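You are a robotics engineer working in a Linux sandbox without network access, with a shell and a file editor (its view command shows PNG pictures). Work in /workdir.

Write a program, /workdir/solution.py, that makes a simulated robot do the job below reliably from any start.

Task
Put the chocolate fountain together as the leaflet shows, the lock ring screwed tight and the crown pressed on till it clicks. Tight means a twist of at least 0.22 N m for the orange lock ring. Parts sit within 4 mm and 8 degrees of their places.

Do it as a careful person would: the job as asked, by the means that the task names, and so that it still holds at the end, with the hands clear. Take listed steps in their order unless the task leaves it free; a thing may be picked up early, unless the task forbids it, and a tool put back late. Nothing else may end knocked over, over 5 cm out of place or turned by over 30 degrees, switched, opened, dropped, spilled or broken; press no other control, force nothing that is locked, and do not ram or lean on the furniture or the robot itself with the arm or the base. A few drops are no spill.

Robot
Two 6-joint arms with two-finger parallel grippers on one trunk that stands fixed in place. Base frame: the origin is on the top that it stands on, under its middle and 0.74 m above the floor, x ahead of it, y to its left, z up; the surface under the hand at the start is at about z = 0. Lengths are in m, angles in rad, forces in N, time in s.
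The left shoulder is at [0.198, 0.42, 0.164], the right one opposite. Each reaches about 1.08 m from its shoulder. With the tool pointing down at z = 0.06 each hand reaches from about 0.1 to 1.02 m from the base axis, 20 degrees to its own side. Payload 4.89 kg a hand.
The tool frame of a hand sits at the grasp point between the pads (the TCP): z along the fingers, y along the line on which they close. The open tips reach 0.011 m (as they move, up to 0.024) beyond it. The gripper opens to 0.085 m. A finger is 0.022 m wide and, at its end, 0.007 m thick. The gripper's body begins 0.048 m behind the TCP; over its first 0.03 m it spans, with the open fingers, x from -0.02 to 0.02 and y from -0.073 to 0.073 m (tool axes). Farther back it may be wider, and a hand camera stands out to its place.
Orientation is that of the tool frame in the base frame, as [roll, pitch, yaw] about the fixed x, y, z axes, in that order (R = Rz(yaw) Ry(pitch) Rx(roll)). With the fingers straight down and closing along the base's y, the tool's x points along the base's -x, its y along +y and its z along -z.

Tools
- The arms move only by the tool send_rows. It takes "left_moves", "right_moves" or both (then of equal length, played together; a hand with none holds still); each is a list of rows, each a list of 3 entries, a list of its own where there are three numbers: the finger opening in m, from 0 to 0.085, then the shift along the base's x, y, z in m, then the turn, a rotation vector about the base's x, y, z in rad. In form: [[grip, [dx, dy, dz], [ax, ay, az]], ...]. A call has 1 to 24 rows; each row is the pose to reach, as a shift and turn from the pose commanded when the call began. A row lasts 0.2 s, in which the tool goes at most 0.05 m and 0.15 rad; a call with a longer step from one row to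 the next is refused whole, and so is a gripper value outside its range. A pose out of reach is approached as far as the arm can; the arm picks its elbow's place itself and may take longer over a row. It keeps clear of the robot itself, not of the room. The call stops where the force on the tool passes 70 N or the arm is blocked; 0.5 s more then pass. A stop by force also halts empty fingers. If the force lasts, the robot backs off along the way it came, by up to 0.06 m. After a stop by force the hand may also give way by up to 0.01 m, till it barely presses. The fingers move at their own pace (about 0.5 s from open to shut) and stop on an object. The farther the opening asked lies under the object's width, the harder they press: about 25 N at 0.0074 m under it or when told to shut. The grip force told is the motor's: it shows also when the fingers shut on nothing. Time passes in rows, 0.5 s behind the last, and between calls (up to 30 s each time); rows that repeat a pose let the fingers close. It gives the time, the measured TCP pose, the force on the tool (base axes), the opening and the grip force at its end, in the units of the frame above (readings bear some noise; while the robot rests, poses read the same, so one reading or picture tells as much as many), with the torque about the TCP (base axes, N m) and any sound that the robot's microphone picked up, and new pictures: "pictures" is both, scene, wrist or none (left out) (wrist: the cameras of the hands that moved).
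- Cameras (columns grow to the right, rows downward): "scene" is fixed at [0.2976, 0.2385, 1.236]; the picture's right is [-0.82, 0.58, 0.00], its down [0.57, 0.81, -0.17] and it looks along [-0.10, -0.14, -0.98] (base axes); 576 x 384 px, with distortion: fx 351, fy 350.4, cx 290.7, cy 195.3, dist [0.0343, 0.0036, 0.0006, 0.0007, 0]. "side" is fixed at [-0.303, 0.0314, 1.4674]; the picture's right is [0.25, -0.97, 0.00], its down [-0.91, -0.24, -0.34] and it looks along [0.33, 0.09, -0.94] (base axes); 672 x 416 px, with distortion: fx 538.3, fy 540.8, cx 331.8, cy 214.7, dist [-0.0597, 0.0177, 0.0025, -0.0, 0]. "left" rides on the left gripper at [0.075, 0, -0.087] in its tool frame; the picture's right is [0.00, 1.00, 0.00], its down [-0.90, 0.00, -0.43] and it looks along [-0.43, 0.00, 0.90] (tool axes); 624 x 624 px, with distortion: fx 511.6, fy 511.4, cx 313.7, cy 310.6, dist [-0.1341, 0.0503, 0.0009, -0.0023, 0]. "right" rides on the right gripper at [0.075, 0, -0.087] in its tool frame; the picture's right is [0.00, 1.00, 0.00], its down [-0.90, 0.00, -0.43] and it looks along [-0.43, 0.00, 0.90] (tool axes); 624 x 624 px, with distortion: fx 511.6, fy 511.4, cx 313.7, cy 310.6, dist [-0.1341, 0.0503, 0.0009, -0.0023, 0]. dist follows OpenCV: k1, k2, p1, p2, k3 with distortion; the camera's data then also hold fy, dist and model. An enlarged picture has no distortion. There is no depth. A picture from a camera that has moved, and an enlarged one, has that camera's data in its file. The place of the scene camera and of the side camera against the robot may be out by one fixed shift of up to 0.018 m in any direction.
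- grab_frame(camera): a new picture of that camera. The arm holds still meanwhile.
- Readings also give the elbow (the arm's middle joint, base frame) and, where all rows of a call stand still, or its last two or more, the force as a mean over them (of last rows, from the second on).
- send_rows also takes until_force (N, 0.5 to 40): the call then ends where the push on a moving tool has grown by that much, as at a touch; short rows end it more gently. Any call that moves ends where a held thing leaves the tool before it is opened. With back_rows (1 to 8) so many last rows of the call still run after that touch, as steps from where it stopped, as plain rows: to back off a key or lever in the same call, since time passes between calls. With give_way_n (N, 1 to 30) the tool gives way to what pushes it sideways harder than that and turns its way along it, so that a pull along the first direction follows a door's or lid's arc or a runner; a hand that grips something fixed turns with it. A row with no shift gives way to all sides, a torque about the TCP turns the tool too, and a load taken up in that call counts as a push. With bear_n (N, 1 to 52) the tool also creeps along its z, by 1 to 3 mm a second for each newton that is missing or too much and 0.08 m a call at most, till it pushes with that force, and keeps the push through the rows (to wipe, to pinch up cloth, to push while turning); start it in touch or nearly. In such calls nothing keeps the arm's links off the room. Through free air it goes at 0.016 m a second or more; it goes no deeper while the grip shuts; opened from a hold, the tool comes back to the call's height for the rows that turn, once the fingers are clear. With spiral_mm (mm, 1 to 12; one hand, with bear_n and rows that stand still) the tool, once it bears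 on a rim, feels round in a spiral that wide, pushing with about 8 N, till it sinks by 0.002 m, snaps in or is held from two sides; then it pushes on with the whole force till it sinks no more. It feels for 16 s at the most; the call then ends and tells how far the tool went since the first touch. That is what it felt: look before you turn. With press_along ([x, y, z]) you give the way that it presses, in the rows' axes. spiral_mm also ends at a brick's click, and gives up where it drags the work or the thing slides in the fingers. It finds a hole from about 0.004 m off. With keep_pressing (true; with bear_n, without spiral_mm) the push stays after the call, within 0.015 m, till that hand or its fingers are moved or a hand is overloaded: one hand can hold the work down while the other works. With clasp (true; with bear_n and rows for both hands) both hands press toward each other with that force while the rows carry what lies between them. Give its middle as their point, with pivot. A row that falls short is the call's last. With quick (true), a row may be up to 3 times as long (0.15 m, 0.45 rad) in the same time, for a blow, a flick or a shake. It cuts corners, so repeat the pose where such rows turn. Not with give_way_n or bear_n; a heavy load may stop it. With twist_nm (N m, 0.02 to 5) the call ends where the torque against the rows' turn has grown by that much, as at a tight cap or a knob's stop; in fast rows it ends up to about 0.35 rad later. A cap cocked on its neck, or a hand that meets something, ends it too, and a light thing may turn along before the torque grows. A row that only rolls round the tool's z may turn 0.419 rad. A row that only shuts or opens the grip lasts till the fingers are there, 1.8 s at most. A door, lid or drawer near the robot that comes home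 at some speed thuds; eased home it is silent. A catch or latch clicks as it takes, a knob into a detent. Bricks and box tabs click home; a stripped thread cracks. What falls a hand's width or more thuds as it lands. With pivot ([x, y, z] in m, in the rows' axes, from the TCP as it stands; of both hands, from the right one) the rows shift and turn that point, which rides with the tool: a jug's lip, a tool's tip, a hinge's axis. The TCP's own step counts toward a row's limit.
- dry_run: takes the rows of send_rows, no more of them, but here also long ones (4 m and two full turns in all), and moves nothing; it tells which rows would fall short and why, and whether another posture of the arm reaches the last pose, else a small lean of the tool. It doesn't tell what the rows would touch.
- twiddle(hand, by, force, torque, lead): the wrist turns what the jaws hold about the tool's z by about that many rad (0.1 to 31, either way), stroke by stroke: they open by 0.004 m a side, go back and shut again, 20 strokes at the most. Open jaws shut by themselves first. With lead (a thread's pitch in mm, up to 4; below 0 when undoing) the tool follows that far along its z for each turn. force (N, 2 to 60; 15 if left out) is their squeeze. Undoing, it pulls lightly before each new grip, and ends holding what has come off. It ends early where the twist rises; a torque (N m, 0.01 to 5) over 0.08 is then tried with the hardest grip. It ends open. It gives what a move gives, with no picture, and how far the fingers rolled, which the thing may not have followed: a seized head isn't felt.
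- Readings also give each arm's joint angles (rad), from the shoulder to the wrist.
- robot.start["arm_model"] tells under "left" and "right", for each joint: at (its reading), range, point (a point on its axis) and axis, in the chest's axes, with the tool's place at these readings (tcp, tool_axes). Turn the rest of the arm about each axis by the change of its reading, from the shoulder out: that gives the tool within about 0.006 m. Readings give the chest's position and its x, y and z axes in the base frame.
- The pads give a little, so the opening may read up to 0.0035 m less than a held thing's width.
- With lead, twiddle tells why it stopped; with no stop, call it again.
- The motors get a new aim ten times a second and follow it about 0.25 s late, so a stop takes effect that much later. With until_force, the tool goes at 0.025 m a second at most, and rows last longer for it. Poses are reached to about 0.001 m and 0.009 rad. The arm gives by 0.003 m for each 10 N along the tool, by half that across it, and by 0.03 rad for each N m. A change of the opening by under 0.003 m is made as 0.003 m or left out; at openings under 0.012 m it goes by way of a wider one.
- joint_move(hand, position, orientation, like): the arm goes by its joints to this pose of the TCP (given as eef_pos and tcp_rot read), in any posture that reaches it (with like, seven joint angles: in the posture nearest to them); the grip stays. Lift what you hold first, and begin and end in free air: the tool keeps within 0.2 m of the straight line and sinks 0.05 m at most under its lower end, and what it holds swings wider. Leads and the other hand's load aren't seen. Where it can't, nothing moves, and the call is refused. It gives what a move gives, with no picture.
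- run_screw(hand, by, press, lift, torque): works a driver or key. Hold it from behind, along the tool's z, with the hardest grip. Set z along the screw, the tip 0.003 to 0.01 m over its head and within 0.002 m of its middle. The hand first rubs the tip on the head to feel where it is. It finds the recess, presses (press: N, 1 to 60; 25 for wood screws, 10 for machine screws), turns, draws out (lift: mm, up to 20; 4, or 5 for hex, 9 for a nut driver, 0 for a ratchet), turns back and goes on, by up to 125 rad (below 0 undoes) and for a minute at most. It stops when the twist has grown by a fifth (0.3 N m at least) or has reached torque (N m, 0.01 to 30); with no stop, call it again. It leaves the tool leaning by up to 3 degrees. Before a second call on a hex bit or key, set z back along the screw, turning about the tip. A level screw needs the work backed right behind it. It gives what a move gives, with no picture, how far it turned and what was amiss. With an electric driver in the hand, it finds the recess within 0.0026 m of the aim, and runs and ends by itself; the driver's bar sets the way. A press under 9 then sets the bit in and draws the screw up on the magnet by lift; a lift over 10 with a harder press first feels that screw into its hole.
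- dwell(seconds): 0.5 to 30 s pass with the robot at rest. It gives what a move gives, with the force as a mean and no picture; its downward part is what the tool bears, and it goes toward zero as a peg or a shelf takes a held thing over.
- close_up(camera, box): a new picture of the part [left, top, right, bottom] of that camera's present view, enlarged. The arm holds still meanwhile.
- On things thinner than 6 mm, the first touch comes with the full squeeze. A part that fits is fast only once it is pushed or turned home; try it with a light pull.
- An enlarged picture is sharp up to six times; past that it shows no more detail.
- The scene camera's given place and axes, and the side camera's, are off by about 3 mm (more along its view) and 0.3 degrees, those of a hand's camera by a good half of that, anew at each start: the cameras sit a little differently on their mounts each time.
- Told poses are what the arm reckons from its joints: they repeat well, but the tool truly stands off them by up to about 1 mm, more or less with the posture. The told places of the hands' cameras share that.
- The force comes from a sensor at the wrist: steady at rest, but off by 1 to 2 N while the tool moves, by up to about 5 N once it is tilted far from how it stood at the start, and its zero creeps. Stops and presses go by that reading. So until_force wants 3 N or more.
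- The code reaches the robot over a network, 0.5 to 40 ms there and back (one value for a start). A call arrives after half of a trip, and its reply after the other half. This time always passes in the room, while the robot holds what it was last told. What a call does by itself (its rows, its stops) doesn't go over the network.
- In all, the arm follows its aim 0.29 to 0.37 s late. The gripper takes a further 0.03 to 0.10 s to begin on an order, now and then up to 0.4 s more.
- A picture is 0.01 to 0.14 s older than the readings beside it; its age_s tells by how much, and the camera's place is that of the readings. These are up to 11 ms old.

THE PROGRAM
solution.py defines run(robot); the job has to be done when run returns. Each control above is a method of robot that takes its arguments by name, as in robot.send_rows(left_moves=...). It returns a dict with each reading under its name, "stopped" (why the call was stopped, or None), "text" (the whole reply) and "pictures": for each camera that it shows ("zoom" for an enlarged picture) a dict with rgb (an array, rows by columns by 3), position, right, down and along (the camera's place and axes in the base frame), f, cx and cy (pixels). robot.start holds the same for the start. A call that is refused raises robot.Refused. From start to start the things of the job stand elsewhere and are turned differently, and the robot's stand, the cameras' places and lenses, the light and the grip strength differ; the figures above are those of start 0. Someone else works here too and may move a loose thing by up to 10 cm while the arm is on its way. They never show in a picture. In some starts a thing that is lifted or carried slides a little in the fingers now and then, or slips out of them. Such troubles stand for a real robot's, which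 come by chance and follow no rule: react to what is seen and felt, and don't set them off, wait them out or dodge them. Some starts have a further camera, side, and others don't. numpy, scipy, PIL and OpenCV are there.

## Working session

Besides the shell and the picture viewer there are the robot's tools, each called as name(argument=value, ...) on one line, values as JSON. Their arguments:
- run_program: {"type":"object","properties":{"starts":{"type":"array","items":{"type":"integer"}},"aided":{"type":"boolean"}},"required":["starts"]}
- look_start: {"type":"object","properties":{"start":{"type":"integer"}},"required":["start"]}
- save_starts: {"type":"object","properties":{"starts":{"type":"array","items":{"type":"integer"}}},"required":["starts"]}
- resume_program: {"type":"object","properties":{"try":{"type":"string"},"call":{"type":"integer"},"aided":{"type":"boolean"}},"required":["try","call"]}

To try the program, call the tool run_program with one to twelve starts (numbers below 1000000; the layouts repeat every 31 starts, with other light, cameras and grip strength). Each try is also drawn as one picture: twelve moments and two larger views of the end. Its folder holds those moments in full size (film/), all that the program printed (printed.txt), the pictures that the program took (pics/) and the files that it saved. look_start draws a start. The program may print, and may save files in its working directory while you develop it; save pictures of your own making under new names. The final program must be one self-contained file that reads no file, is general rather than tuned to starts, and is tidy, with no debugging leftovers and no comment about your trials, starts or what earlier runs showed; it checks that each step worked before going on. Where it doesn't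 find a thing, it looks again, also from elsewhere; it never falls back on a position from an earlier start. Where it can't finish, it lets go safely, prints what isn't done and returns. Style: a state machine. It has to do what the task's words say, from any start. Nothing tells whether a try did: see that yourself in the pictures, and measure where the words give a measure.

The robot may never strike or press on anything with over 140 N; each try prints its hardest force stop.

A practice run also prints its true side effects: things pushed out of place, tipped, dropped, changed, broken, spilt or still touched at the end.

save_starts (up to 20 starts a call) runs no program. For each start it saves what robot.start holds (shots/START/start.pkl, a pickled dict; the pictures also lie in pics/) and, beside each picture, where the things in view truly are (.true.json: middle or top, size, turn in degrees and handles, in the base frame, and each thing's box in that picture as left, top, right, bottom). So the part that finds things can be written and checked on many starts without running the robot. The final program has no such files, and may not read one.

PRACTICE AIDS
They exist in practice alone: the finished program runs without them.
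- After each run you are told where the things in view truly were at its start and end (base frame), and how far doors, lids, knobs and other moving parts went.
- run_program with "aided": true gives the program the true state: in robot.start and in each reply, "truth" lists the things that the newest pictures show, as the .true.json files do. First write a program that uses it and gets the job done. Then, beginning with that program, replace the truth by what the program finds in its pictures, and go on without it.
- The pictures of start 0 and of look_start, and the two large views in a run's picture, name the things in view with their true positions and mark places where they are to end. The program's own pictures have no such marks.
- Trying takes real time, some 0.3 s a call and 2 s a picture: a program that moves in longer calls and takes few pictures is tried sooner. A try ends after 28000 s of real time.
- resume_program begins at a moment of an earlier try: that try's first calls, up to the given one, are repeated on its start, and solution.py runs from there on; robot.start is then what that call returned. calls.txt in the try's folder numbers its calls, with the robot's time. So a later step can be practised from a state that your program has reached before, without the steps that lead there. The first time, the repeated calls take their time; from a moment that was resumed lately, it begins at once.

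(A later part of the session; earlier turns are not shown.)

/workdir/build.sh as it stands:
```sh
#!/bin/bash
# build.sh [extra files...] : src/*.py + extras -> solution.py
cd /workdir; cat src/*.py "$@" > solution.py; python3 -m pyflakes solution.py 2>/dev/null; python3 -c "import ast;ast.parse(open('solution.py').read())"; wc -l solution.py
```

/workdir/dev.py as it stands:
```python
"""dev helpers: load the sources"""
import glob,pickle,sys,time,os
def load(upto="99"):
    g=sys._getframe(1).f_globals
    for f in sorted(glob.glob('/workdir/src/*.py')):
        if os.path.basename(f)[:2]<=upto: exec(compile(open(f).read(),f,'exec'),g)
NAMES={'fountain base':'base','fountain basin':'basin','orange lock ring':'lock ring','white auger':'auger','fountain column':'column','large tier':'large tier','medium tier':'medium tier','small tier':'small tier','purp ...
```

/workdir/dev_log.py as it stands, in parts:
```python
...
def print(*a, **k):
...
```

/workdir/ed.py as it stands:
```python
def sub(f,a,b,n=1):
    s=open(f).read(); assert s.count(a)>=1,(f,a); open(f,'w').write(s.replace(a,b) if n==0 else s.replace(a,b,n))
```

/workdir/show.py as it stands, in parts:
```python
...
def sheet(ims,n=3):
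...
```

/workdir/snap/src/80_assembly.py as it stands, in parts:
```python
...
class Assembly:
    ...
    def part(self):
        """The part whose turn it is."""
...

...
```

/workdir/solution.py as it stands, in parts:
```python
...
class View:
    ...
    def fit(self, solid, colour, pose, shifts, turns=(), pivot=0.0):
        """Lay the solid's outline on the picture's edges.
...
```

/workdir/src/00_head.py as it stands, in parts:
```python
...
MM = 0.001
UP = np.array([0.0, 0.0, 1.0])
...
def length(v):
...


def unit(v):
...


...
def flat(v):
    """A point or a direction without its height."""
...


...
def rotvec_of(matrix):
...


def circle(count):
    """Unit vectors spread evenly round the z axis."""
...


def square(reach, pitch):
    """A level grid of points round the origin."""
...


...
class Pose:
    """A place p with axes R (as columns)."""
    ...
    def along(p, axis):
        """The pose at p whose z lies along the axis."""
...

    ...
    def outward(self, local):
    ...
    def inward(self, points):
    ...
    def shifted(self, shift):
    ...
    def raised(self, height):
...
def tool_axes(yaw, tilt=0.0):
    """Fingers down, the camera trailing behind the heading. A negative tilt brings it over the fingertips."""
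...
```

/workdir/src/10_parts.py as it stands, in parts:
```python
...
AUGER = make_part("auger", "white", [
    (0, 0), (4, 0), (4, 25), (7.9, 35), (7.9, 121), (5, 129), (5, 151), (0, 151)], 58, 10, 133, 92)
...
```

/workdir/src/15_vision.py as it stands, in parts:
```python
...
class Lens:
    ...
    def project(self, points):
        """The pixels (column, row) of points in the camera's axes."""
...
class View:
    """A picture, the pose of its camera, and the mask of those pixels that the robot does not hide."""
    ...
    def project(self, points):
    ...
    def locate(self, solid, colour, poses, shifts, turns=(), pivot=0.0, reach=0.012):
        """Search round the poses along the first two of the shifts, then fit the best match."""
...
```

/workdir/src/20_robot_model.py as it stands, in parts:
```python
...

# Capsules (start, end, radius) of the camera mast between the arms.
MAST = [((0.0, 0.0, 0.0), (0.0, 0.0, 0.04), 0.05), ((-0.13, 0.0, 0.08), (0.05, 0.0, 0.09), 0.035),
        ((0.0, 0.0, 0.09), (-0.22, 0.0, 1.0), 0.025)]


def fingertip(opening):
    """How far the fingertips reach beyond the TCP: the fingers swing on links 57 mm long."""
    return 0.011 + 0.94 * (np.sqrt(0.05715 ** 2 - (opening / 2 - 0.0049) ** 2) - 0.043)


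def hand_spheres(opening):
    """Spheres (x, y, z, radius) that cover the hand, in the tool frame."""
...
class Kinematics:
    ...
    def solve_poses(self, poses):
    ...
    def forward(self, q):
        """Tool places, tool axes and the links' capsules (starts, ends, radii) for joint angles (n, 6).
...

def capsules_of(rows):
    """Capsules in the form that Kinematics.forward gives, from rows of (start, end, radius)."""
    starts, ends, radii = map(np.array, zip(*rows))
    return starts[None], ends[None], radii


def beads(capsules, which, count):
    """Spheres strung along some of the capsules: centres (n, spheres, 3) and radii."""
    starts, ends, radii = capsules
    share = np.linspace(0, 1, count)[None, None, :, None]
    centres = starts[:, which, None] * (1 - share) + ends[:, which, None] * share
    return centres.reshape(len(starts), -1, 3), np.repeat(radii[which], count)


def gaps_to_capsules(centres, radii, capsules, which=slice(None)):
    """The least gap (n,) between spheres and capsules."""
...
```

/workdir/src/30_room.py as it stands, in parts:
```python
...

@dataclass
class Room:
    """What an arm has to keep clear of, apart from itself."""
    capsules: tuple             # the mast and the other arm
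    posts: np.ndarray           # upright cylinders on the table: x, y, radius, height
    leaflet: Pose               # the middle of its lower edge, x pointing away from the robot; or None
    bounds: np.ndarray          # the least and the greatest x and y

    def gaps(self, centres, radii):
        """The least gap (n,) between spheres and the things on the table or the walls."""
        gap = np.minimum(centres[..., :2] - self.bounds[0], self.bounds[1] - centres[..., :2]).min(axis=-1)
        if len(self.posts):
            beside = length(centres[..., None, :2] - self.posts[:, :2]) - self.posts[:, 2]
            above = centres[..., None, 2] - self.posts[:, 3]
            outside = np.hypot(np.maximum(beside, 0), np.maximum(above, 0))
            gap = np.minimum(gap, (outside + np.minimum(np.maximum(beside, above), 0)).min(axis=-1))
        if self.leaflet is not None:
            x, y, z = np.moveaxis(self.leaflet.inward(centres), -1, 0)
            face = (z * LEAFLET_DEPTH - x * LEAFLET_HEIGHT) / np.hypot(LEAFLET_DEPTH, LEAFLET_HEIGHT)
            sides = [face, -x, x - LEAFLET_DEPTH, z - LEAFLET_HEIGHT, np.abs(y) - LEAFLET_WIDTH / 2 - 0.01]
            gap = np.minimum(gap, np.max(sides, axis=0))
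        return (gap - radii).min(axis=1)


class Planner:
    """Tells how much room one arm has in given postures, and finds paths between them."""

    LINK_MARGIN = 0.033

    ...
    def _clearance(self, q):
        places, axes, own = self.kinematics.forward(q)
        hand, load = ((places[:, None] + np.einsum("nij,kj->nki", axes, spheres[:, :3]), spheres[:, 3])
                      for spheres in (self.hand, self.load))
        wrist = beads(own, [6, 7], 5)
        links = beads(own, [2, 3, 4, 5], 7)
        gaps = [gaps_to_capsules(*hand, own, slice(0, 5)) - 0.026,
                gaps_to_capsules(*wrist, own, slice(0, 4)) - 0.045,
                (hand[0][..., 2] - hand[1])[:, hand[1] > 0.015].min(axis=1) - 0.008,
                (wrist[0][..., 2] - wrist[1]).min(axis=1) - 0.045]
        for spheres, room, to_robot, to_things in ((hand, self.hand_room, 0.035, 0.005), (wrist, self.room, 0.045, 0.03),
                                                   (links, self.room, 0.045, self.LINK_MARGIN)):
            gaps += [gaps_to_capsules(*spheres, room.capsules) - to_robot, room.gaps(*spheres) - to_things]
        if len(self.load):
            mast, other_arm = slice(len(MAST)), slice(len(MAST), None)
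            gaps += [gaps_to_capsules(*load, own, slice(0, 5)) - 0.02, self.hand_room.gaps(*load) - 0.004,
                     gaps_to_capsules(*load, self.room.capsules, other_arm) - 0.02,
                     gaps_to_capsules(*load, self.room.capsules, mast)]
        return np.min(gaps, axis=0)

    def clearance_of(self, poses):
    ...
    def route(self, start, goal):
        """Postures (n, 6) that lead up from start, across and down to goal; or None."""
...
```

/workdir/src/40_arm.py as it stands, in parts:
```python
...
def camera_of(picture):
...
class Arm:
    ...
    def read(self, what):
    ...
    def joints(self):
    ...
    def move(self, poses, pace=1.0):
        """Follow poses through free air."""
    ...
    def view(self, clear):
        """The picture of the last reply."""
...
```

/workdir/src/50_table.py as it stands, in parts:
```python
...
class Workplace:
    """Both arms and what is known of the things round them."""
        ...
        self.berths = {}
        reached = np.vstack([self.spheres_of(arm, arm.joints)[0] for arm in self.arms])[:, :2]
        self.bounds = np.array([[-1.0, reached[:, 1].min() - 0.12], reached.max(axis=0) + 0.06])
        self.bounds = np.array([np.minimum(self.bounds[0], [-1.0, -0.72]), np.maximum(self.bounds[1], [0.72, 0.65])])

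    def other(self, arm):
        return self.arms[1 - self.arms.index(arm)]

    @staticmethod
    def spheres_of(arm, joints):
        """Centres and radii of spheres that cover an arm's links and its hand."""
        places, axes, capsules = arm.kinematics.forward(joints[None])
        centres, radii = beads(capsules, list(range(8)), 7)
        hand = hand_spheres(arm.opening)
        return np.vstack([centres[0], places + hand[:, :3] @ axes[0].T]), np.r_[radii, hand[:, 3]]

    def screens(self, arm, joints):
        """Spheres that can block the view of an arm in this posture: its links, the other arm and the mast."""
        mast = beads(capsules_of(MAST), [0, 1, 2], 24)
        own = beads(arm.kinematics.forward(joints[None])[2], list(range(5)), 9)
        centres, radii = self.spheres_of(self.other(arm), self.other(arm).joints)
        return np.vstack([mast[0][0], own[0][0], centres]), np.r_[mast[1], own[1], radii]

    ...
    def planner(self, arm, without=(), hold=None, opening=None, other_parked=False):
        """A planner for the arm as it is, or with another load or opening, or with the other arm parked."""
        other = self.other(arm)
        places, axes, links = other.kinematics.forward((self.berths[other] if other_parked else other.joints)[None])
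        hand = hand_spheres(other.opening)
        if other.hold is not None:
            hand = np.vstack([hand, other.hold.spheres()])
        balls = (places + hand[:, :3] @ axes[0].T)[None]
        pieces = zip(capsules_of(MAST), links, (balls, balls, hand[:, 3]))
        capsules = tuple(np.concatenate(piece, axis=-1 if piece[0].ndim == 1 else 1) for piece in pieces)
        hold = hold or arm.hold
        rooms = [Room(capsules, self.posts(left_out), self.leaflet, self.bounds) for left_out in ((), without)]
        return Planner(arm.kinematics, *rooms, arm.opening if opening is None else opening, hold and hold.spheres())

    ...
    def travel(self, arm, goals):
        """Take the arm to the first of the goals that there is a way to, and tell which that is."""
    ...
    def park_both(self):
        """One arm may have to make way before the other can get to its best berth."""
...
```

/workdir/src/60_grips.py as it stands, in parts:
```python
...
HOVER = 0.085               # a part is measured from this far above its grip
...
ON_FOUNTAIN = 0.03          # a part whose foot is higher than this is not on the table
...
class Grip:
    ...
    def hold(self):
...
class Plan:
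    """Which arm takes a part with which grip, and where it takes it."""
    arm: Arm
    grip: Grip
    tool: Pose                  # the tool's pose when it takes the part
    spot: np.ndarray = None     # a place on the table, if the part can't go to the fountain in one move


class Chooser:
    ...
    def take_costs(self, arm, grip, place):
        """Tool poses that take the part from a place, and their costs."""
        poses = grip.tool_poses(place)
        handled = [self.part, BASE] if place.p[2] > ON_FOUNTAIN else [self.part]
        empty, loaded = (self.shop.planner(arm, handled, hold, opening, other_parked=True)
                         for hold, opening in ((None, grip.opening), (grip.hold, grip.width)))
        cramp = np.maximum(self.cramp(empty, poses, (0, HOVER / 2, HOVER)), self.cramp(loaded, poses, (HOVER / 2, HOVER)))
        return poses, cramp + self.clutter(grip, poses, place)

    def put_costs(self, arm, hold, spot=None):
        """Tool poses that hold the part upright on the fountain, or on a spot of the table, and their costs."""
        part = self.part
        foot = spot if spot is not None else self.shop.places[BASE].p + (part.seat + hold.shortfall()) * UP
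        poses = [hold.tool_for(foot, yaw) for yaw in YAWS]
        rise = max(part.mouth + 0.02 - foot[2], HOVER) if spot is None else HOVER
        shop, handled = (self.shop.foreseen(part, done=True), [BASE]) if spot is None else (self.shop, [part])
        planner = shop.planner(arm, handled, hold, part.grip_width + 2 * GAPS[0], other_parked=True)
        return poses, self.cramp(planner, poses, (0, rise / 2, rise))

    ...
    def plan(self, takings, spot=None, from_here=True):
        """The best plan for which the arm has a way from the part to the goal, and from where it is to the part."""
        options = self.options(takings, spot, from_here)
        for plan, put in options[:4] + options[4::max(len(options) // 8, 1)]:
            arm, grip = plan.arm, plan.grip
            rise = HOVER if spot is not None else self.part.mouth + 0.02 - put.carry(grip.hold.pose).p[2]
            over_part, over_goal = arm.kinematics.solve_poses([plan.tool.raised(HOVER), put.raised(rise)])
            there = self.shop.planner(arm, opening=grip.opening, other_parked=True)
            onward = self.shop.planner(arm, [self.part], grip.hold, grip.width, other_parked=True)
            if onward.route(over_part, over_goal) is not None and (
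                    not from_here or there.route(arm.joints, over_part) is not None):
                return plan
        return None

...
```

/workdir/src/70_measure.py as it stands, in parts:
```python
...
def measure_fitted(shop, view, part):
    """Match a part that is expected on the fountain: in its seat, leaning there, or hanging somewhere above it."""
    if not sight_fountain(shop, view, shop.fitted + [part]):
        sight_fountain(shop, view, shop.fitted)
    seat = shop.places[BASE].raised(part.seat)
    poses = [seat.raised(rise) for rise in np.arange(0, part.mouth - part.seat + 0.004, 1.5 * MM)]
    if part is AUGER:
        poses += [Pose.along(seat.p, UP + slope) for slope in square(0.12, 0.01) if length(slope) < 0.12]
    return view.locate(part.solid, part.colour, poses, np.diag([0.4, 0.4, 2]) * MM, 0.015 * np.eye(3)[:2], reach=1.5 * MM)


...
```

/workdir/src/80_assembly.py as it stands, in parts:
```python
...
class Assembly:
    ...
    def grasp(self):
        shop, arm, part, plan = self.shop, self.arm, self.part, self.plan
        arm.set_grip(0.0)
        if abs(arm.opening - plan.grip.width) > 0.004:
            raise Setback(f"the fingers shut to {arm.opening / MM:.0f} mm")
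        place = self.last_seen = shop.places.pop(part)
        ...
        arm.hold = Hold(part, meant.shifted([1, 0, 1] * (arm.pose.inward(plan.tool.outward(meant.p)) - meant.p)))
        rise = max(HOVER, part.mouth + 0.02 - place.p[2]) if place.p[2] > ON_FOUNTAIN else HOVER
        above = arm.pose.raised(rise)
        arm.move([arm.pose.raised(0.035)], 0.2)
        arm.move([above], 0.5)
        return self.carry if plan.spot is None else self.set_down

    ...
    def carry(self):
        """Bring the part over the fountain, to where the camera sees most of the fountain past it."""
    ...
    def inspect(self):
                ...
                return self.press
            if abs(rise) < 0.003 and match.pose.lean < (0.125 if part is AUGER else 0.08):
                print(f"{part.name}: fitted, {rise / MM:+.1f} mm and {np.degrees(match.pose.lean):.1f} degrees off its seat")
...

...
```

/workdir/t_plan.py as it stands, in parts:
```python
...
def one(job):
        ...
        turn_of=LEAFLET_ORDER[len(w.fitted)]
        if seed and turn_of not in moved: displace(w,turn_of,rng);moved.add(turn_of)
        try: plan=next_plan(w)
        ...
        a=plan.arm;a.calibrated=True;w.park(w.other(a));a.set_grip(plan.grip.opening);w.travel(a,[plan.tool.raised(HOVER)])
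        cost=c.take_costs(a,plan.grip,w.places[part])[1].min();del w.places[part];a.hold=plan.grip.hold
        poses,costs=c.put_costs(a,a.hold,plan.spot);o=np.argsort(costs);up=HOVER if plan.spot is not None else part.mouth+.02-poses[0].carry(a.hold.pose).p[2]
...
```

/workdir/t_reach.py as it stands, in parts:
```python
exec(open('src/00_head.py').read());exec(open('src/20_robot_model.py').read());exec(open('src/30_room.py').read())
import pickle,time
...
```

View /workdir/m.png

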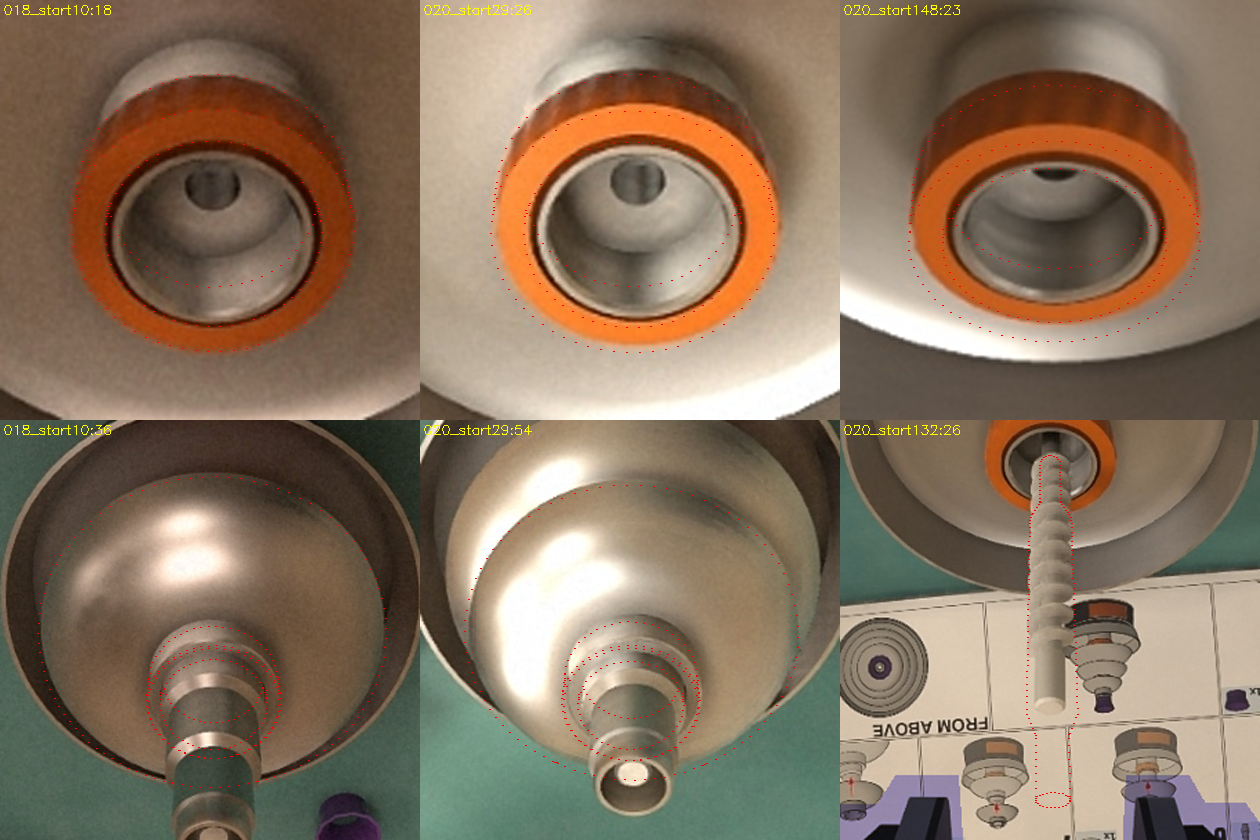

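```bash
cd /workdir; python - <<'E'
from ed import sub
sub('src/70_measure.py','''    poses = [seat.raised(rise) for rise in np.arange(0, part.mouth - part.seat + 0.004, 1.5 * MM)]
    if part is AUGER:
        poses += [Pose.along(seat.p, UP + slope) for slope in square(0.12, 0.01) if length(slope) < 0.12]
    return view.locate(part.solid, part.colour, poses, np.diag([0.4, 0.4, 2]) * MM, 0.015 * np.eye(3)[:2], reach=1.5 * MM)
''','''    freedom = np.diag([0.4, 0.4, 2]) * MM, 0.015 * np.eye(3)[:2]
    rises = np.arange(0, part.mouth - part.seat + 0.004, 1.5 * MM)
    guesses = [[seat.raised(rise) for rise in some] for some in np.array_split(rises, 6)]
    if part is AUGER:
        guesses.append([Pose.along(seat.p, UP + slope) for slope in square(0.12, 0.01) if length(slope) < 0.12])
    matches = [view.fit(part.solid, part.colour, seat.raised(rise), *freedom) for rise in (0, 0.003, 0.006)]
    matches += [view.locate(part.solid, part.colour, poses, *freedom, reach=1.5 * MM) for poses in guesses]
    return max(matches, key=lambda match: match.merit)
''')
E
time python t_fit.py 018 020 | grep -v "shift \[ [12]\.. -[12]"
```

```text
018_start1
018_start10
   36 large tier e=0.65 c=0.65 [0.1 0.3 1.2] lean 0.5/0 shift [0.4 0. ]
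018_start18
   16 lock ring e=0.84 c=0.75 [ 1.4  1.9 -1.9] lean 0.5/0 shift [ 0. -0.]
   25 auger e=0.74 c=0.45 [ 0.8  0.3 -2.2] lean 1.0/1 shift [-0.3  0. ]
018_start21
   30 auger e=0.63 c=0.29 [ 1.4 -0.9 -0.7] lean 6.6/7 shift [ 0.6 -0.1]
018_start26
018_start29
   48 large tier e=0.64 c=0.45 [-0.5  0.5  1.3] lean 0.4/1 shift [-0.1  0.1]
020_start124
   20 lock ring e=0.82 c=0.59 [-0.2  0.4  0.3] lean 0.7/0 shift [-1.7  1.4]
020_start127
   20 lock ring e=0.87 c=0.52 [-0.2  0.2 -0.2] lean 0.3/0 shift [-0.2  1.6]
020_start132
020_start134
   51 medium tier e=0.66 c=0.34 [-0.5  0.2  1.8] lean 0.2/1 shift [-0. -0.]
   62 small tier e=0.62 c=0.39 [-0.4 -0.1  0.9] lean 0.3/1 shift [-0.4 -0.3]
020_start135
020_start140
020_start141
   45 large tier e=0.61 c=0.50 [-0.9  0.1  1.1] lean 1.3/1 shift [ 0.4 -0.3]
   46 large tier e=0.64 c=0.56 [-0.7  0.4  0.4] lean 1.3/1 shift [ 0.2 -0.6]
020_start148
   24 lock ring e=0.86 c=0.59 [ 0.8 -1.  -0. ] lean 0.5/0 shift [-1.  -1.2]
   32 auger e=0.74 c=0.41 [ 0.4 -0.9 -1.7] lean 0.9/1 shift [-0.1  0.3]
020_start151
020_start154
   21 lock ring e=0.83 c=0.59 [ 1.1  0.5 -0.2] lean 0.9/0 shift [-1.   1.1]
   22 lock ring e=0.88 c=0.57 [0.5 0.7 0. ] lean 0.6/0 shift [-1.4  1.2]
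   57 large tier e=0.68 c=0.51 [0.5 1.2 1.2] lean 1.0/1 shift [ 2. -2.]
020_start26
   18 lock ring e=0.81 c=0.81 [ 1.1 -0.2 -1.7] lean 0.6/0 shift [0. 0.]
020_start29
   54 medium tier e=0.64 c=0.34 [-0.2 -0.3  1.1] lean 0.4/1 shift [ 0.3 -0.2]
   61 small tier e=0.82 c=0.38 [-0.6 -1.6  0.9] lean 0.5/0 shift [ 0.  -0.6]
real	1m51.727s
user	1m49.814s
sys	0m2.047s
```

```bash
cd /workdir; sed -i 's/if abs(rise) < 0.003 and/if abs(rise) < 0.0035 and/' src/80_assembly.py; ls runs/020_start26/pics | tail -8; tail -22 runs/020_start26/log.txt | cut -c1-200; cat > t_mast.py <<'E'
from show import *
import json
def views(run):
    for f in sorted(glob.glob(f'runs/{run}/pics/*.png')):
        if 'left' in f or 'right' in f:
            j=json.load(open(f[:-4]+'.json'));rgb=cv2.imread(f)[...,::-1].copy();j['rgb']=rgb
            yield f,View(Lens(j),camera_of(j),rgb,np.ones((624,624),bool))
out=[]
for run in sys.argv[1:]:
    for f,v in views(run):
        px=v.project(np.array([[0,0,.05],[.05,0,.09]]));d=length(v.camera.p-[0,0,.08])
        if (px>60).all() and (px[:,0]<564).all() and (px[:,1]<400).all() and v.camera.inward([0,0,.05])[2]>0: out.append((d,f,v))
out.sort(key=lambda o:o[0])
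ims=[]
for d,f,v in out[:6]:
    print(f,d.round(2),v.camera.p.round(2));im=v.rgb.copy()
    for p in [(0,0,0),(0,0,.04),(.05,0,.09),(0,0,.09),(-.13,0,.08)]: cv2.circle(im,tuple(v.project(np.array(p,float)).astype(int).tolist()),2,(255,0,0),-1)
    c=np.clip(v.project(np.array([0,0,.06])).astype(int),160,464);ims.append(cv2.resize(im[c[1]-160:c[1]+160,c[0]-160:c[0]+160],(480,480)))
sheet(ims)
E
python t_mast.py 020_start26 020_start29 018_start29 019_start29 020_start135
```

```text
130_left.json
130_left.png
133_left.json
133_left.png
136_left.json
136_left.png
140_left.json
140_left.png
  117 t=466.4  l2 [70,[0.0,0.0,0.0]]  -> [250.6,-58.6,456.5] [-3.138,-0.224,1.578] F[-0.6,-0.9,-0.8] M[0.14,-0.1,-0.05] w0.0704 g0.0  
== choose large tier t=466.4 call=117 cpu=163 
PRINT large tier: no arm can bring it to the fountain
== recover large tier t=466.4 call=117 cpu=182 
  118 t=487.2  l2 [70,[0.0,0.0,0.0]]  -> [250.6,-58.6,456.5] [-3.138,-0.224,1.578] F[-0.4,-0.9,-0.8] M[0.13,-0.06,-0.04] w0.0704 g0.0  
== choose large tier t=487.2 call=118 cpu=182 
PRINT large tier: no arm can bring it to the fountain
== recover large tier t=487.2 call=118 cpu=202 
  119 t=507.6  l2 [70,[0.0,0.0,0.0]]  -> [250.6,-58.7,456.5] [-3.138,-0.224,1.578] F[-0.4,-0.8,-0.4] M[0.1,-0.06,-0.05] w0.0704 g0.1  
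== choose large tier t=507.6 call=119 cpu=202 
PRINT large tier: no arm can bring it to the fountain
== recover large tier t=507.6 call=119 cpu=222 
  120 t=529.0  l2 [70,[0.0,0.0,0.0]]  -> [250.6,-58.7,456.5] [-3.138,-0.224,1.578] F[-0.5,-0.8,-0.3] M[0.1,-0.08,-0.05] w0.0704 g0.0  
== choose large tier t=529.0 call=120 cpu=222 
PRINT large tier: no arm can bring it to the fountain
== give_up large tier t=529.0 call=120 cpu=242 
== recover large tier t=529.0 call=120 cpu=242 
  121 t=550.5  l2 [70,[0.0,0.0,0.0]]  -> [250.6,-58.7,456.5] [-3.138,-0.224,1.578] F[-0.5,-0.8,-0.8] M[0.12,-0.08,-0.05] w0.0704 g0.1  
  122 t=554.0  l13 [70,[268.7,345.7,3.6]]  -> [519.4,287.3,459.6] [3.114,-0.103,2.833] F[-0.6,-0.8,-0.2] M[0.12,-0.1,-0.04] w0.0704 g0.0  
  123 t=557.3  l13 [70,[-85.0,370.4,-51.0]]  -> [434.8,657.8,409.1] [3.138,0.002,-2.271] F[-0.2,-0.5,-0.1] M[0.08,-0.03,-0.02] w0.0704 g0.0  
PRINT Not done: large tier, medium tier, small tier, crown
== end t=557.3 calls=123 cpu=243
runs/018_start29/pics/124_left.png 0.34 [-0.02  0.21  0.35]
runs/018_start29/pics/117_left.png 0.34 [-0.02  0.21  0.35]
runs/018_start29/pics/110_left.png 0.34 [-0.02  0.22  0.35]
runs/018_start29/pics/099_left.png 0.37 [-0.03  0.28  0.33]
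runs/020_start29/pics/120_left.png 0.39 [0.   0.3  0.33]
runs/018_start29/pics/132_left.png 0.42 [-0.03  0.28  0.39]
```

View /workdir/m.png

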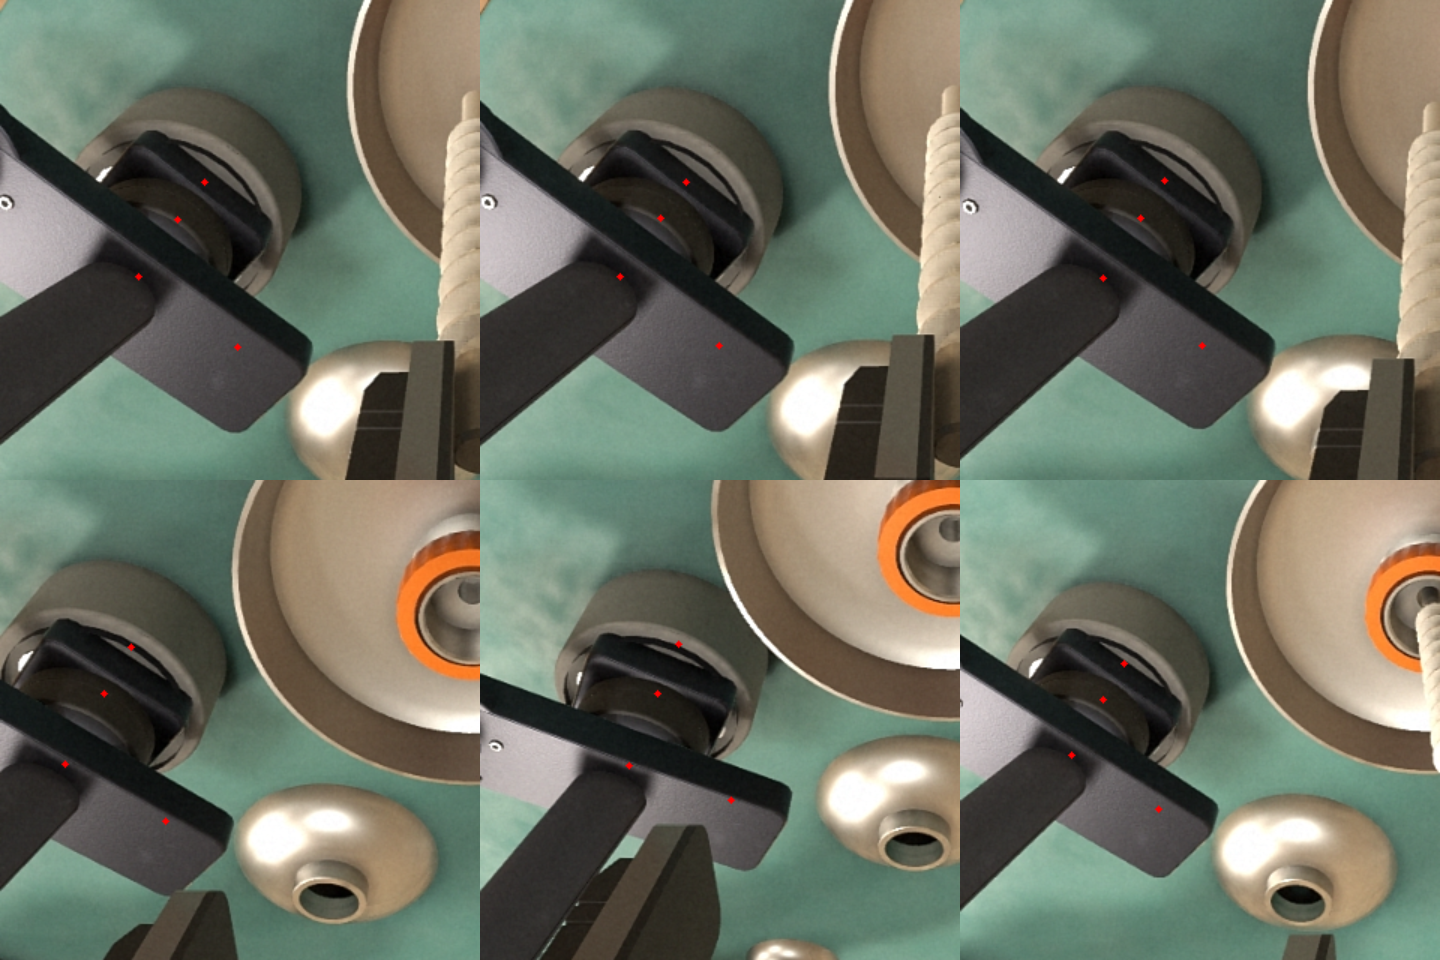

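```bash
cd /workdir; cat > t_m2.py <<'E'
from show import *
import json
from scipy.optimize import least_squares
def V(f):
    j=json.load(open(f+'.json'));j['rgb']=cv2.imread(f+'.png')[...,::-1].copy();return View(Lens(j),camera_of(j),j['rgb'],np.ones((624,624),bool))
for f,pts in (('runs/018_start29/pics/124_left',[(235,434),(308,368),(312,345)]),('runs/020_start29/pics/120_left',[(272,390),(311,326),(311,303)]),('runs/018_start29/pics/132_left',[(203,398),(257,345),(258,325)])):
    v=V(f);c=np.clip(v.project(np.array([0,0,.06])).astype(int),160,464);px=np.array(pts)*320/480+c-160
    r=least_squares(lambda a:(v.project(np.array([[a[0],-a[1],a[2]],[a[0],a[1],a[2]],[a[0],a[1],a[3]]]))-px).ravel(),[.07,.025,.1,.085]);print(r.x.round(3),r.fun.round(1))
E
python t_m2.py; python - <<'E'
import pickle,numpy as np
for k in (0,1,2,3,4,5,26,29,31,48,100):
    s=pickle.load(open(f'/workdir/shots/{k}/start.pkl','rb'));print(k,{n:np.round(p['position'],2).tolist() for n,p in s['pictures'].items() if n in('scene','side')},s['chest position'],np.round(s['arm_model']['left']['point'][0],3))
E
```

```text
[0.072 0.026 0.107 0.092] [-0.5 -0.5 -0.6  0.2  1.1  0.3]
[0.072 0.028 0.105 0.091] [-1.7 -1.1 -0.7  0.6  2.3  0.4]
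[0.072 0.026 0.106 0.091] [-0.8 -0.8 -1.2  0.2  2.   0.6]
0 {'scene': [0.3, 0.24, 1.24], 'side': [-0.3, 0.03, 1.47]} [0.0, 0.0001, 0.1641] [0.06 0.42 0.  ]
1 {'scene': [0.37, -0.84, 0.52], 'side': [0.01, -0.12, 1.16]} [-0.0002, 0.0, 0.164] [0.06 0.42 0.  ]
2 {'scene': [0.1, -1.2, 0.53], 'side': [0.23, -0.0, 1.19]} [0.0001, 0.0001, 0.1639] [0.06 0.42 0.  ]
3 {'scene': [0.65, -0.17, 1.13], 'side': [0.21, -1.09, 0.51]} [0.0, 0.0001, 0.164] [0.06 0.42 0.  ]
4 {'scene': [0.04, -0.14, 1.15], 'side': [0.57, 0.04, 1.45]} [-0.0002, -0.0001, 0.164] [0.06 0.42 0.  ]
5 {'scene': [0.66, -1.67, 0.87], 'side': [0.02, -0.08, 1.14]} [-0.0001, 0.0001, 0.1641] [0.06 0.42 0.  ]
26 {'scene': [0.12, -0.77, 0.41], 'side': [0.12, 0.07, 1.11]} [-0.0001, 0.0, 0.1641] [0.06 0.42 0.  ]
29 {'scene': [0.67, -0.73, 0.35], 'side': [-0.13, 0.1, 1.44]} [0.0, 0.0001, 0.1642] [0.06 0.42 0.  ]
31 {'scene': [0.47, -0.71, 0.55], 'side': [-0.24, -0.02, 1.48]} [-0.0001, 0.0002, 0.1639] [0.06 0.42 0.  ]
48 {'scene': [0.12, -0.74, 0.56], 'side': [-0.15, 0.39, 1.41]} [-0.0001, -0.0001, 0.164] [0.06 0.42 0.  ]
100 {'scene': [0.66, -1.22, 0.56], 'side': [0.05, -0.05, 1.14]} [-0.0001, -0.0, 0.164] [0.06 0.42 0.  ]
```

```bash
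cd /workdir; python - <<'E'
from ed import sub
sub('src/20_robot_model.py','''# Capsules (start, end, radius) of the camera mast between the arms.
MAST = [((0.0, 0.0, 0.0), (0.0, 0.0, 0.04), 0.05), ((-0.13, 0.0, 0.08), (0.05, 0.0, 0.09), 0.035),
        ((0.0, 0.0, 0.09), (-0.22, 0.0, 1.0), 0.025)]''','''# Capsules (start, end, radius) of the camera mast between the arms: its foot, its neck, its pole and its plate.
MAST = [((0.0, 0.0, 0.0), (0.0, 0.0, 0.03), 0.053), ((0.0, 0.0, 0.03), (0.0, 0.0, 0.07), 0.04),
        ((0.0, 0.0, 0.09), (-0.22, 0.0, 1.0), 0.025)]
MAST += [((-0.15, y, 0.099), (0.066, y, 0.099), 0.012) for y in (-0.018, 0.0, 0.018)]''')
sub('src/50_table.py','mast = beads(capsules_of(MAST), [0, 1, 2], 24)','mast = beads(capsules_of(MAST), list(range(len(MAST))), 24)')
E
cat > dev_probe.py <<'E'

import pickle
def run(robot):
    shop = Workplace(robot); shop.park_both(); arm = shop.arms[1]; arm.grip = 0.06
    rng = np.random.default_rng(1); out = []
    shop.travel(arm, [Pose(np.array([0.25, -0.05, 0.3]), tool_axes(1.5))])
    mast = capsules_of(MAST)
    while len(out) < 330:
        p = np.array([rng.uniform(-0.02, 0.2), rng.uniform(-0.16, 0.1), rng.uniform(0.02, 0.2)])
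        pose = Pose(p, tool_axes(rng.uniform(-np.pi, np.pi), rng.uniform(-0.7, 0.7)))
        q = arm.kinematics.solve_poses([pose])
        if np.isnan(q[0, 0]) or abs(q[0, 5] - arm.joints[5]) > 2.6: continue
        hand = hand_spheres(0.06); places, axes, own = arm.kinematics.forward(q)
        h = (pose.outward(hand[:, :3])[None], hand[:, 3])
        g = [gaps_to_capsules(*h, mast, s)[0] for s in (slice(0, 2), slice(2, 3), slice(3, 6))]
        wrist = gaps_to_capsules(*beads(own, [6, 7], 5), mast)[0]; links = gaps_to_capsules(*beads(own, [2, 3, 4, 5], 7), mast)[0]
        if not -0.01 < min(g) < 0.04 or min(wrist, links) < 0.05 or (h[0][0, :, 2] - h[1]).min() < 0: continue
        if gaps_to_capsules(*h, own, slice(0, 5))[0] < 0.04: continue
        here = arm.pose; mid = pose.shifted(unit(flat(p)) * 0.1).raised(0.05)
        qm = arm.kinematics.solve_poses([mid])
        if np.isnan(qm[0, 0]): continue
        rows = [[0.06, (t.p - here.p).tolist(), rotvec_of(t.R @ here.R.T).tolist()] for t in (Pose(here.p, pose.R), mid, pose)]
        try: r = robot.dry_run(right_moves=rows)
        except robot.Refused as e: print(e); continue
        out.append((g, wrist, links, pose.p, pose.R, r['text']))
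    pickle.dump(out, open('probe.pkl', 'wb'))
E
./build.sh dev_probe.py
```

```text
1966 solution.py
```

run_program(starts=[15], aided=true)

```text
start 15: the program ran to its end; ended at 17 s after 333 calls; force stops 0; side effects: none; picture: runs/021_start15/film.png
truly, at the start (base frame, m): fountain base middle [0.258, 0.04, 0.046], turned 124.0 degrees; fountain basin middle [0.422, 0.388, 0.016], turned -176.0 degrees; white auger middle [0.5, -0.186, 0.082], turned -90.0 degrees; fountain column middle [0.405, -0.022, 0.071], turned 75.0 degrees; large tier middle [0.328, -0.185, 0.018], turned -95.0 degrees; medium tier middle [0.339, -0.382, 0.017], turned 161.0 degrees; small tier middle [0.113, -0.173, 0.015], turned -52.0 degrees; orange lock ring middle [0.414, 0.104, 0.007], turned 0.0 degrees; purple crown middle [0.408, 0.199, 0.012], turned -143.0 degrees; milk pan middle [0.68, -0.51, 0.049], turned -90.0 degrees; leaflet middle [0.691, -0.064, 0.133], turned -84.0 degrees; drying block middle [0.5, -0.15, 0.015], turned -90.0 degrees
truly, at the end (base frame, m): fountain base middle [0.258, 0.04, 0.046], turned 124.0 degrees; fountain basin middle [0.422, 0.388, 0.016], turned -176.0 degrees; white auger middle [0.5, -0.186, 0.082], turned -90.0 degrees; fountain column middle [0.405, -0.022, 0.071], turned 75.0 degrees; large tier middle [0.328, -0.185, 0.018], turned -95.0 degrees; medium tier middle [0.339, -0.382, 0.017], turned 161.0 degrees; small tier middle [0.113, -0.173, 0.015], turned -52.0 degrees; orange lock ring middle [0.414, 0.104, 0.007], turned 0.0 degrees; purple crown middle [0.408, 0.199, 0.012], turned -143.0 degrees; drying block middle [0.5, -0.15, 0.015], turned -90.0 degrees
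```

```bash
cd /workdir; python - <<'E'
import pickle,numpy as np,collections,re
O=pickle.load(open('runs/021_start15/probe.pkl','rb'))
print(collections.Counter(re.sub(r'-?[\d.]+','N',o[5])[:260] for o in O).most_common(6))
for k,n in enumerate(('foot','pole','plate')):
    S=sorted([(o[0][k],'short' in o[5] and 'would fall' in o[5]) for o in O if np.argmin(o[0])==k])
    print(n,' '.join(f"{g*1000:.0f}{'X' if b else ''}" for g,b in S))
E
```

```text
[('every row is in reach', 290), ('right hand would fall short: row N (row N: the arm would meet the other arm; short by N m and N rad; another posture of the arm reaches the last pose)', 9), ("right hand would fall short: row N, N (row N: the arm would meet the robot's body; short by N m and N rad; another posture of the arm reaches the last pose)", 6), ('right hand would fall short: row N, N (row N: the arm would meet the other arm; short by N m and N rad; no clear posture reaches the last pose from here; it does with the tool turned by [N, N, N] rad about the base axes)', 5), ("right hand would fall short: row N (row N: the arm would meet the robot's body; short by N m and N rad; another posture of the arm reaches the last pose)", 5), ('right hand would fall short: row N, N (row N: joint N at its end (N is at the shoulder); short by N m and N rad; another posture of the arm reaches the last pose)', 5)]
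foot -9 -3X -2 -1X 0X 5X 6 8 9 9 15X 15X 18 21X 22X 22 27X 34 38X
pole -10 -10X -6 -5 -5 -3 -2 -1 -1X -0 -0 3 4X 4 5 5 6X 6X 6 7 7 7X 8 8 9X 9 10X 10 12 13 13 14 15X 15 16 16 17 19 20 20 20 21 22 23 24 24 24 25 25 25 26 26 26 27 27 27X 29 30X 30 30X 31 31 31 31 31 31 32 32 33 33 34 34 34 34 34 36 36 36 36 37 37 37 37X 38 38 39 39
plate -8X -8 -8 -8X -7 -7 -7 -7 -7 -6 -6 -5 -5 -5 -4 -4 -4 -3 -3 -2 -2 -1 -1 -1X -1 -1 -1 -1 -0 0X 1 1 1 2 2 2 2 2 3 3 3 3 4 4 5 5 6 6 6 7 7 7 7 8X 8 8 8 8 8 9 9 9 9 10X 10 10 10 10 11 11 11 11 11 11 12 12 12 12 13 13 13 13 13 14X 14 14 14 15X 15 15 15 15 15 15 15 16 16 16 17 17X 17 17 17 17 18 18 18 18 18 19X 19X 20 20 21 21 21 22 22 22 22 23 23 24 24 24 24 24 25 25 25 25 25 25 25 25 26 26 26 26 27 27 27 27 27 27 27 27 27 27 27 28 28 28 28 28 28 28 29X 29 29 29 30 30 30X 30X 30 30 31 31 31 31 31 32 32 32 32 32 32 33 33 33X 33 33 33 33 34 34 35 35X 35 35 35 35 35 35 36 36 36 36 36 36 36 36 36 37 37 37X 37 37 38 38 38 38 38 38 38 39 39 39 39 39 39 39 40
```

```bash
cd /workdir; python - <<'E'
import pickle,numpy as np,collections,re
O=pickle.load(open('runs/021_start15/probe.pkl','rb'))
for o in O:
    if 'body' in o[5]: print((np.array(o[0])*1000).round(),(o[3]*1000).round(),round(o[1],3),round(o[2],3),o[5][29:135])
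E
```

```text
[15. 33. 28.] [ 38. -85.  38.] 0.086 0.25 row 2, 3 (row 2: the arm would meet the robot's body; short by 0.008 m and 0.0 rad; another posture of the
[22. 38. 29.] [  15. -108.   71.] 0.105 0.227 row 2, 3 (row 2: the arm would meet the robot's body; short by 0.033 m and 0.0 rad; another posture of the
[35. 35. 30.] [  25. -124.   94.] 0.102 0.263 row 2 (row 2: the arm would meet the robot's body; short by 0.006 m and 0.0 rad; another posture of the ar
[ 31. -10.  28.] [ -1.  16. 161.] 0.093 0.218 row 3 (row 3: the arm would meet the robot's body; short by 0.05 m and 0.0 rad; no clear posture reaches t
[15. 42. 21.] [  10. -122.   38.] 0.145 0.225 row 2, 3 (row 2: the arm would meet the robot's body; short by 0.083 m and 0.0 rad; another posture of the
[38. 40. 39.] [  35. -138.   66.] 0.099 0.257 row 2 (row 2: the arm would meet the robot's body; short by 0.009 m and 0.0 rad; another posture of the ar
[ 5. 17. 10.] [  -1. -110.   52.] 0.085 0.25 row 2 (row 2: the arm would meet the robot's body; short by 0.036 m and 0.0 rad; another posture of the ar
[-3.  7. 10.] [-18. -55.  52.] 0.073 0.211 row 2, 3 (row 2: the arm would meet the robot's body; short by 0.019 m and 0.0 rad; no clear posture reach
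[23. 31. -8.] [113. -40.  87.] 0.135 0.248 row 3 (row 3: the arm would meet the robot's body; short by 0.067 m and 0.0 rad; no clear posture reaches 
[15. 21.  8.] [ 78. -93.  65.] 0.073 0.23 row 2, 3 (row 2: the arm would meet the robot's body; short by 0.014 m and 0.0 rad; another posture of the
[65. 48. 35.] [112. -92. 129.] 0.102 0.249 row 2, 3 (row 2: the arm would meet the robot's body; short by 0.004 m and 0.0 rad; another posture of the
[40. 43. 29.] [  22. -116.   91.] 0.125 0.252 row 2, 3 (row 2: the arm would meet the robot's body; short by 0.043 m and 0.0 rad; another posture of the
[32. 55. 14.] [136. -35.  40.] 0.163 0.211 row 3 (row 3: the arm would meet the robot's body; short by 0.02 m and 0.0 rad; no clear posture reaches t
[70. -1. 66.] [ -0.  -3. 198.] 0.128 0.254 row 3 (row 3: the arm would meet the robot's body; short by 0.065 m and 0.0 rad; another posture of the ar
[27. 37. 33.] [ 36. -99.  87.] 0.099 0.258 row 2 (row 2: the arm would meet the robot's body; short by 0.029 m and 0.0 rad; another posture of the ar
```

```bash
cd /workdir; python - <<'E'
from ed import sub
sub('src/30_room.py','''        for spheres, room, to_robot, to_things in ((hand, self.hand_room, 0.035, 0.005), (wrist, self.room, 0.045, 0.03),
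                                                   (links, self.room, 0.045, self.LINK_MARGIN)):
            gaps += [gaps_to_capsules(*spheres, room.capsules) - to_robot, room.gaps(*spheres) - to_things]
        if len(self.load):
            mast, other_arm = slice(len(MAST)), slice(len(MAST), None)
            gaps += [gaps_to_capsules(*load, own, slice(0, 5)) - 0.02, self.hand_room.gaps(*load) - 0.004,
                     gaps_to_capsules(*load, self.room.capsules, other_arm) - 0.02,
                     gaps_to_capsules(*load, self.room.capsules, mast)]
        return np.min(gaps, axis=0)
''','''        gaps += [self.hand_room.spare(hand, mast=0.008, other_arm=0.035, things=0.005),
                 self.room.spare(wrist, mast=0.035, other_arm=0.045, things=0.03),
                 self.room.spare(links, mast=0.045, other_arm=0.045, things=self.LINK_MARGIN)]
        if len(self.load):
            gaps += [gaps_to_capsules(*load, own, slice(0, 5)) - 0.02,
                     self.hand_room.spare(load, mast=0.0, other_arm=0.02, things=0.004)]
        return np.min(gaps, axis=0)
''')
sub('src/30_room.py','''    capsules: tuple             # the mast and the other arm
''','''    other_arm: tuple            # its capsules
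''')
sub('src/30_room.py','''        return (gap - radii).min(axis=1)
''','''        return (gap - radii).min(axis=1)

    def spare(self, spheres, mast, other_arm, things):
        """The room (n,) that spheres have beyond these margins."""
        return np.min([gaps_to_capsules(*spheres, MAST) - mast, gaps_to_capsules(*spheres, self.other_arm) - other_arm,
                       self.gaps(*spheres) - things], axis=0)
''')
s=open('src/20_robot_model.py').read()
a=s.index('# Capsules (start, end, radius) of the camera mast');b=s.index('def fingertip')
s=s[:a]+'''# The camera mast between the arms as capsules (starts, ends, radii): its foot, its neck, its pole and its plate.
MAST = (np.array([[(0, 0, 0), (0, 0, 0.03), (0, 0, 0.09)] + [(-0.15, y, 0.099) for y in (-0.018, 0, 0.018)]]),
        np.array([[(0, 0, 0.03), (0, 0, 0.07), (-0.22, 0, 1)] + [(0.066, y, 0.099) for y in (-0.018, 0, 0.018)]]),
        np.array([0.053, 0.04, 0.025, 0.012, 0.012, 0.012]))


'''+s[b:]
a=s.index('def capsules_of');b=s.index('def beads')
s=s[:a]+s[b:]
open('src/20_robot_model.py','w').write(s)
sub('src/50_table.py','beads(capsules_of(MAST), list(range(len(MAST))), 24)','beads(MAST, list(range(6)), 24)')
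sub('src/50_table.py','''        pieces = zip(capsules_of(MAST), links, (balls, balls, hand[:, 3]))
        capsules = tuple(np.concatenate(piece, axis=-1 if piece[0].ndim == 1 else 1) for piece in pieces)
''','''        capsules = tuple(np.hstack(both) for both in zip(links, (balls, balls, hand[:, 3])))
''')
sub('src/60_grips.py','''    @staticmethod
    def cramp(planner, poses, rises):
        """For each tool pose a cost for the lack of room at these heights above it; infinite if it won't do."""
        spare = np.min([planner.clearance_of([pose.raised(rise) for pose in poses]) for rise in rises], axis=0)
''','''    @staticmethod
    def cramp(planner, poses, shifts):
        """For each tool pose a cost for the lack of room at these shifts from it; infinite if it won't do."""
        spare = np.min([planner.clearance_of([pose.shifted(shift) for pose in poses]) for shift in shifts], axis=0)
''')
sub('src/60_grips.py','''        cramp = np.maximum(self.cramp(empty, poses, (0, HOVER / 2, HOVER)), self.cramp(loaded, poses, (HOVER / 2, HOVER)))
''','''        cramp = np.maximum(self.cramp(empty, poses, straight_up(HOVER)),
                           self.cramp(loaded, poses, lift_of(self.part, place)[1:]))
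''')
sub('src/60_grips.py','self.cramp(planner, poses, (0, rise / 2, rise))','self.cramp(planner, poses, straight_up(rise))')
sub('src/60_grips.py','''@dataclass
class Plan:''','''def straight_up(height):
    return np.outer([0, 0.5, 1], height * UP)


def lift_of(part, place):
    """The shifts by which a part is lifted from its place: off the fountain, or out from under the mast's plate."""
    height = max(HOVER, part.mouth + 0.02 - place.p[2]) if place.p[2] > ON_FOUNTAIN else HOVER
    away = flat(place.p) - [min(place.p[0], 0.05), 0, 0]
    aside = unit(away) * max(part.solid.radius + 0.055 - length(away), 0.0)
    return [0.035 * UP, 0.04 * UP + aside, height * UP + aside]


@dataclass
class Plan:''')
sub('src/60_grips.py','''    tool: Pose                  # the tool's pose when it takes the part
''','''    tool: Pose                  # the tool's pose when it takes the part
''')
sub('src/60_grips.py','''            over_part, over_goal = arm.kinematics.solve_poses([plan.tool.raised(HOVER), put.raised(rise)])
''','''            lift = lift_of(self.part, plan.tool.carry(grip.hold.pose))[-1]
            over_part, lifted, over_goal = arm.kinematics.solve_poses(
                [plan.tool.raised(HOVER), plan.tool.shifted(lift), put.raised(rise)])
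''')
sub('src/60_grips.py','onward.route(over_part, over_goal)','onward.route(lifted, over_goal)')
sub('src/80_assembly.py','''        rise = max(HOVER, part.mouth + 0.02 - place.p[2]) if place.p[2] > ON_FOUNTAIN else HOVER
        above = arm.pose.raised(rise)
        arm.move([arm.pose.raised(0.035)], 0.2)
        arm.move([above], 0.5)
''','''        way_up = [arm.pose.shifted(shift) for shift in lift_of(part, place)]
        arm.move(way_up[:1], 0.2)
        arm.move(way_up[1:], 0.5)
''')
s=open('t_plan.py').read()
s=s.replace("""cost=c.take_costs(a,plan.grip,w.places[part])[1].min();del""","""cost=c.take_costs(a,plan.grip,w.places[part])[1].min();a.move([plan.tool.shifted(lift_of(part,w.places[part])[-1])]);del""")
s=s.replace("""        if seed and turn_of not in moved""","""        if os.environ.get('PUT') and turn_of not in moved and turn_of.name[:3]==os.environ['PUT'].split()[0]: w.places[turn_of]=Pose(np.array([*map(float,os.environ['PUT'].split()[1:]),0]));moved.add(turn_of)
        if seed and turn_of not in moved""")
open('t_plan.py','w').write(s)
E
export OMP_NUM_THREADS=1; PUT="lar .123 -.011" python t_plan.py 26 & V=1 python t_plan.py m4 19 18; wait; V=1 python t_plan.py m5 1 16;  V=1 python t_plan.py m3 3
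```

```text
19 | bas r -9 | loc r -9 | aug r +9 | col r +9 | lar r-37 | med r -9 | sma r -9 | cro l-28 28s 4
26 | bas l -9 | loc l-37 | aug l +9 | col l +9 | lar l-37 | med l -9 | sma r -9 | cro r -9 30s 
18 | col r+60 1.0/0.0 via [0.5 0. ] | bas r -9 | loc r-28 | aug r +9 | col r +9 | lar r-37 | med r -9 | sma r-28 1.0/0.0 | cro l -9 32s 4
16 | bas l -9 | loc l -9 | aug l +9 | col l +9 | lar r-37 | med r -9 | sma r -9 | cro r -9 18s 5
 1 | bas l-18 | loc l-18 | aug l +9 | col NONE [ 0.22  -0.257] | lar l-37 | med l -9 | sma l -9 | cro l-18 66s 5
 3 | bas l-18 | loc l -9 | aug l +9 | col NONE [ 0.148 -0.249] | lar r-37 | med r -9 | sma r-28 | cro r -9 66s 3
```

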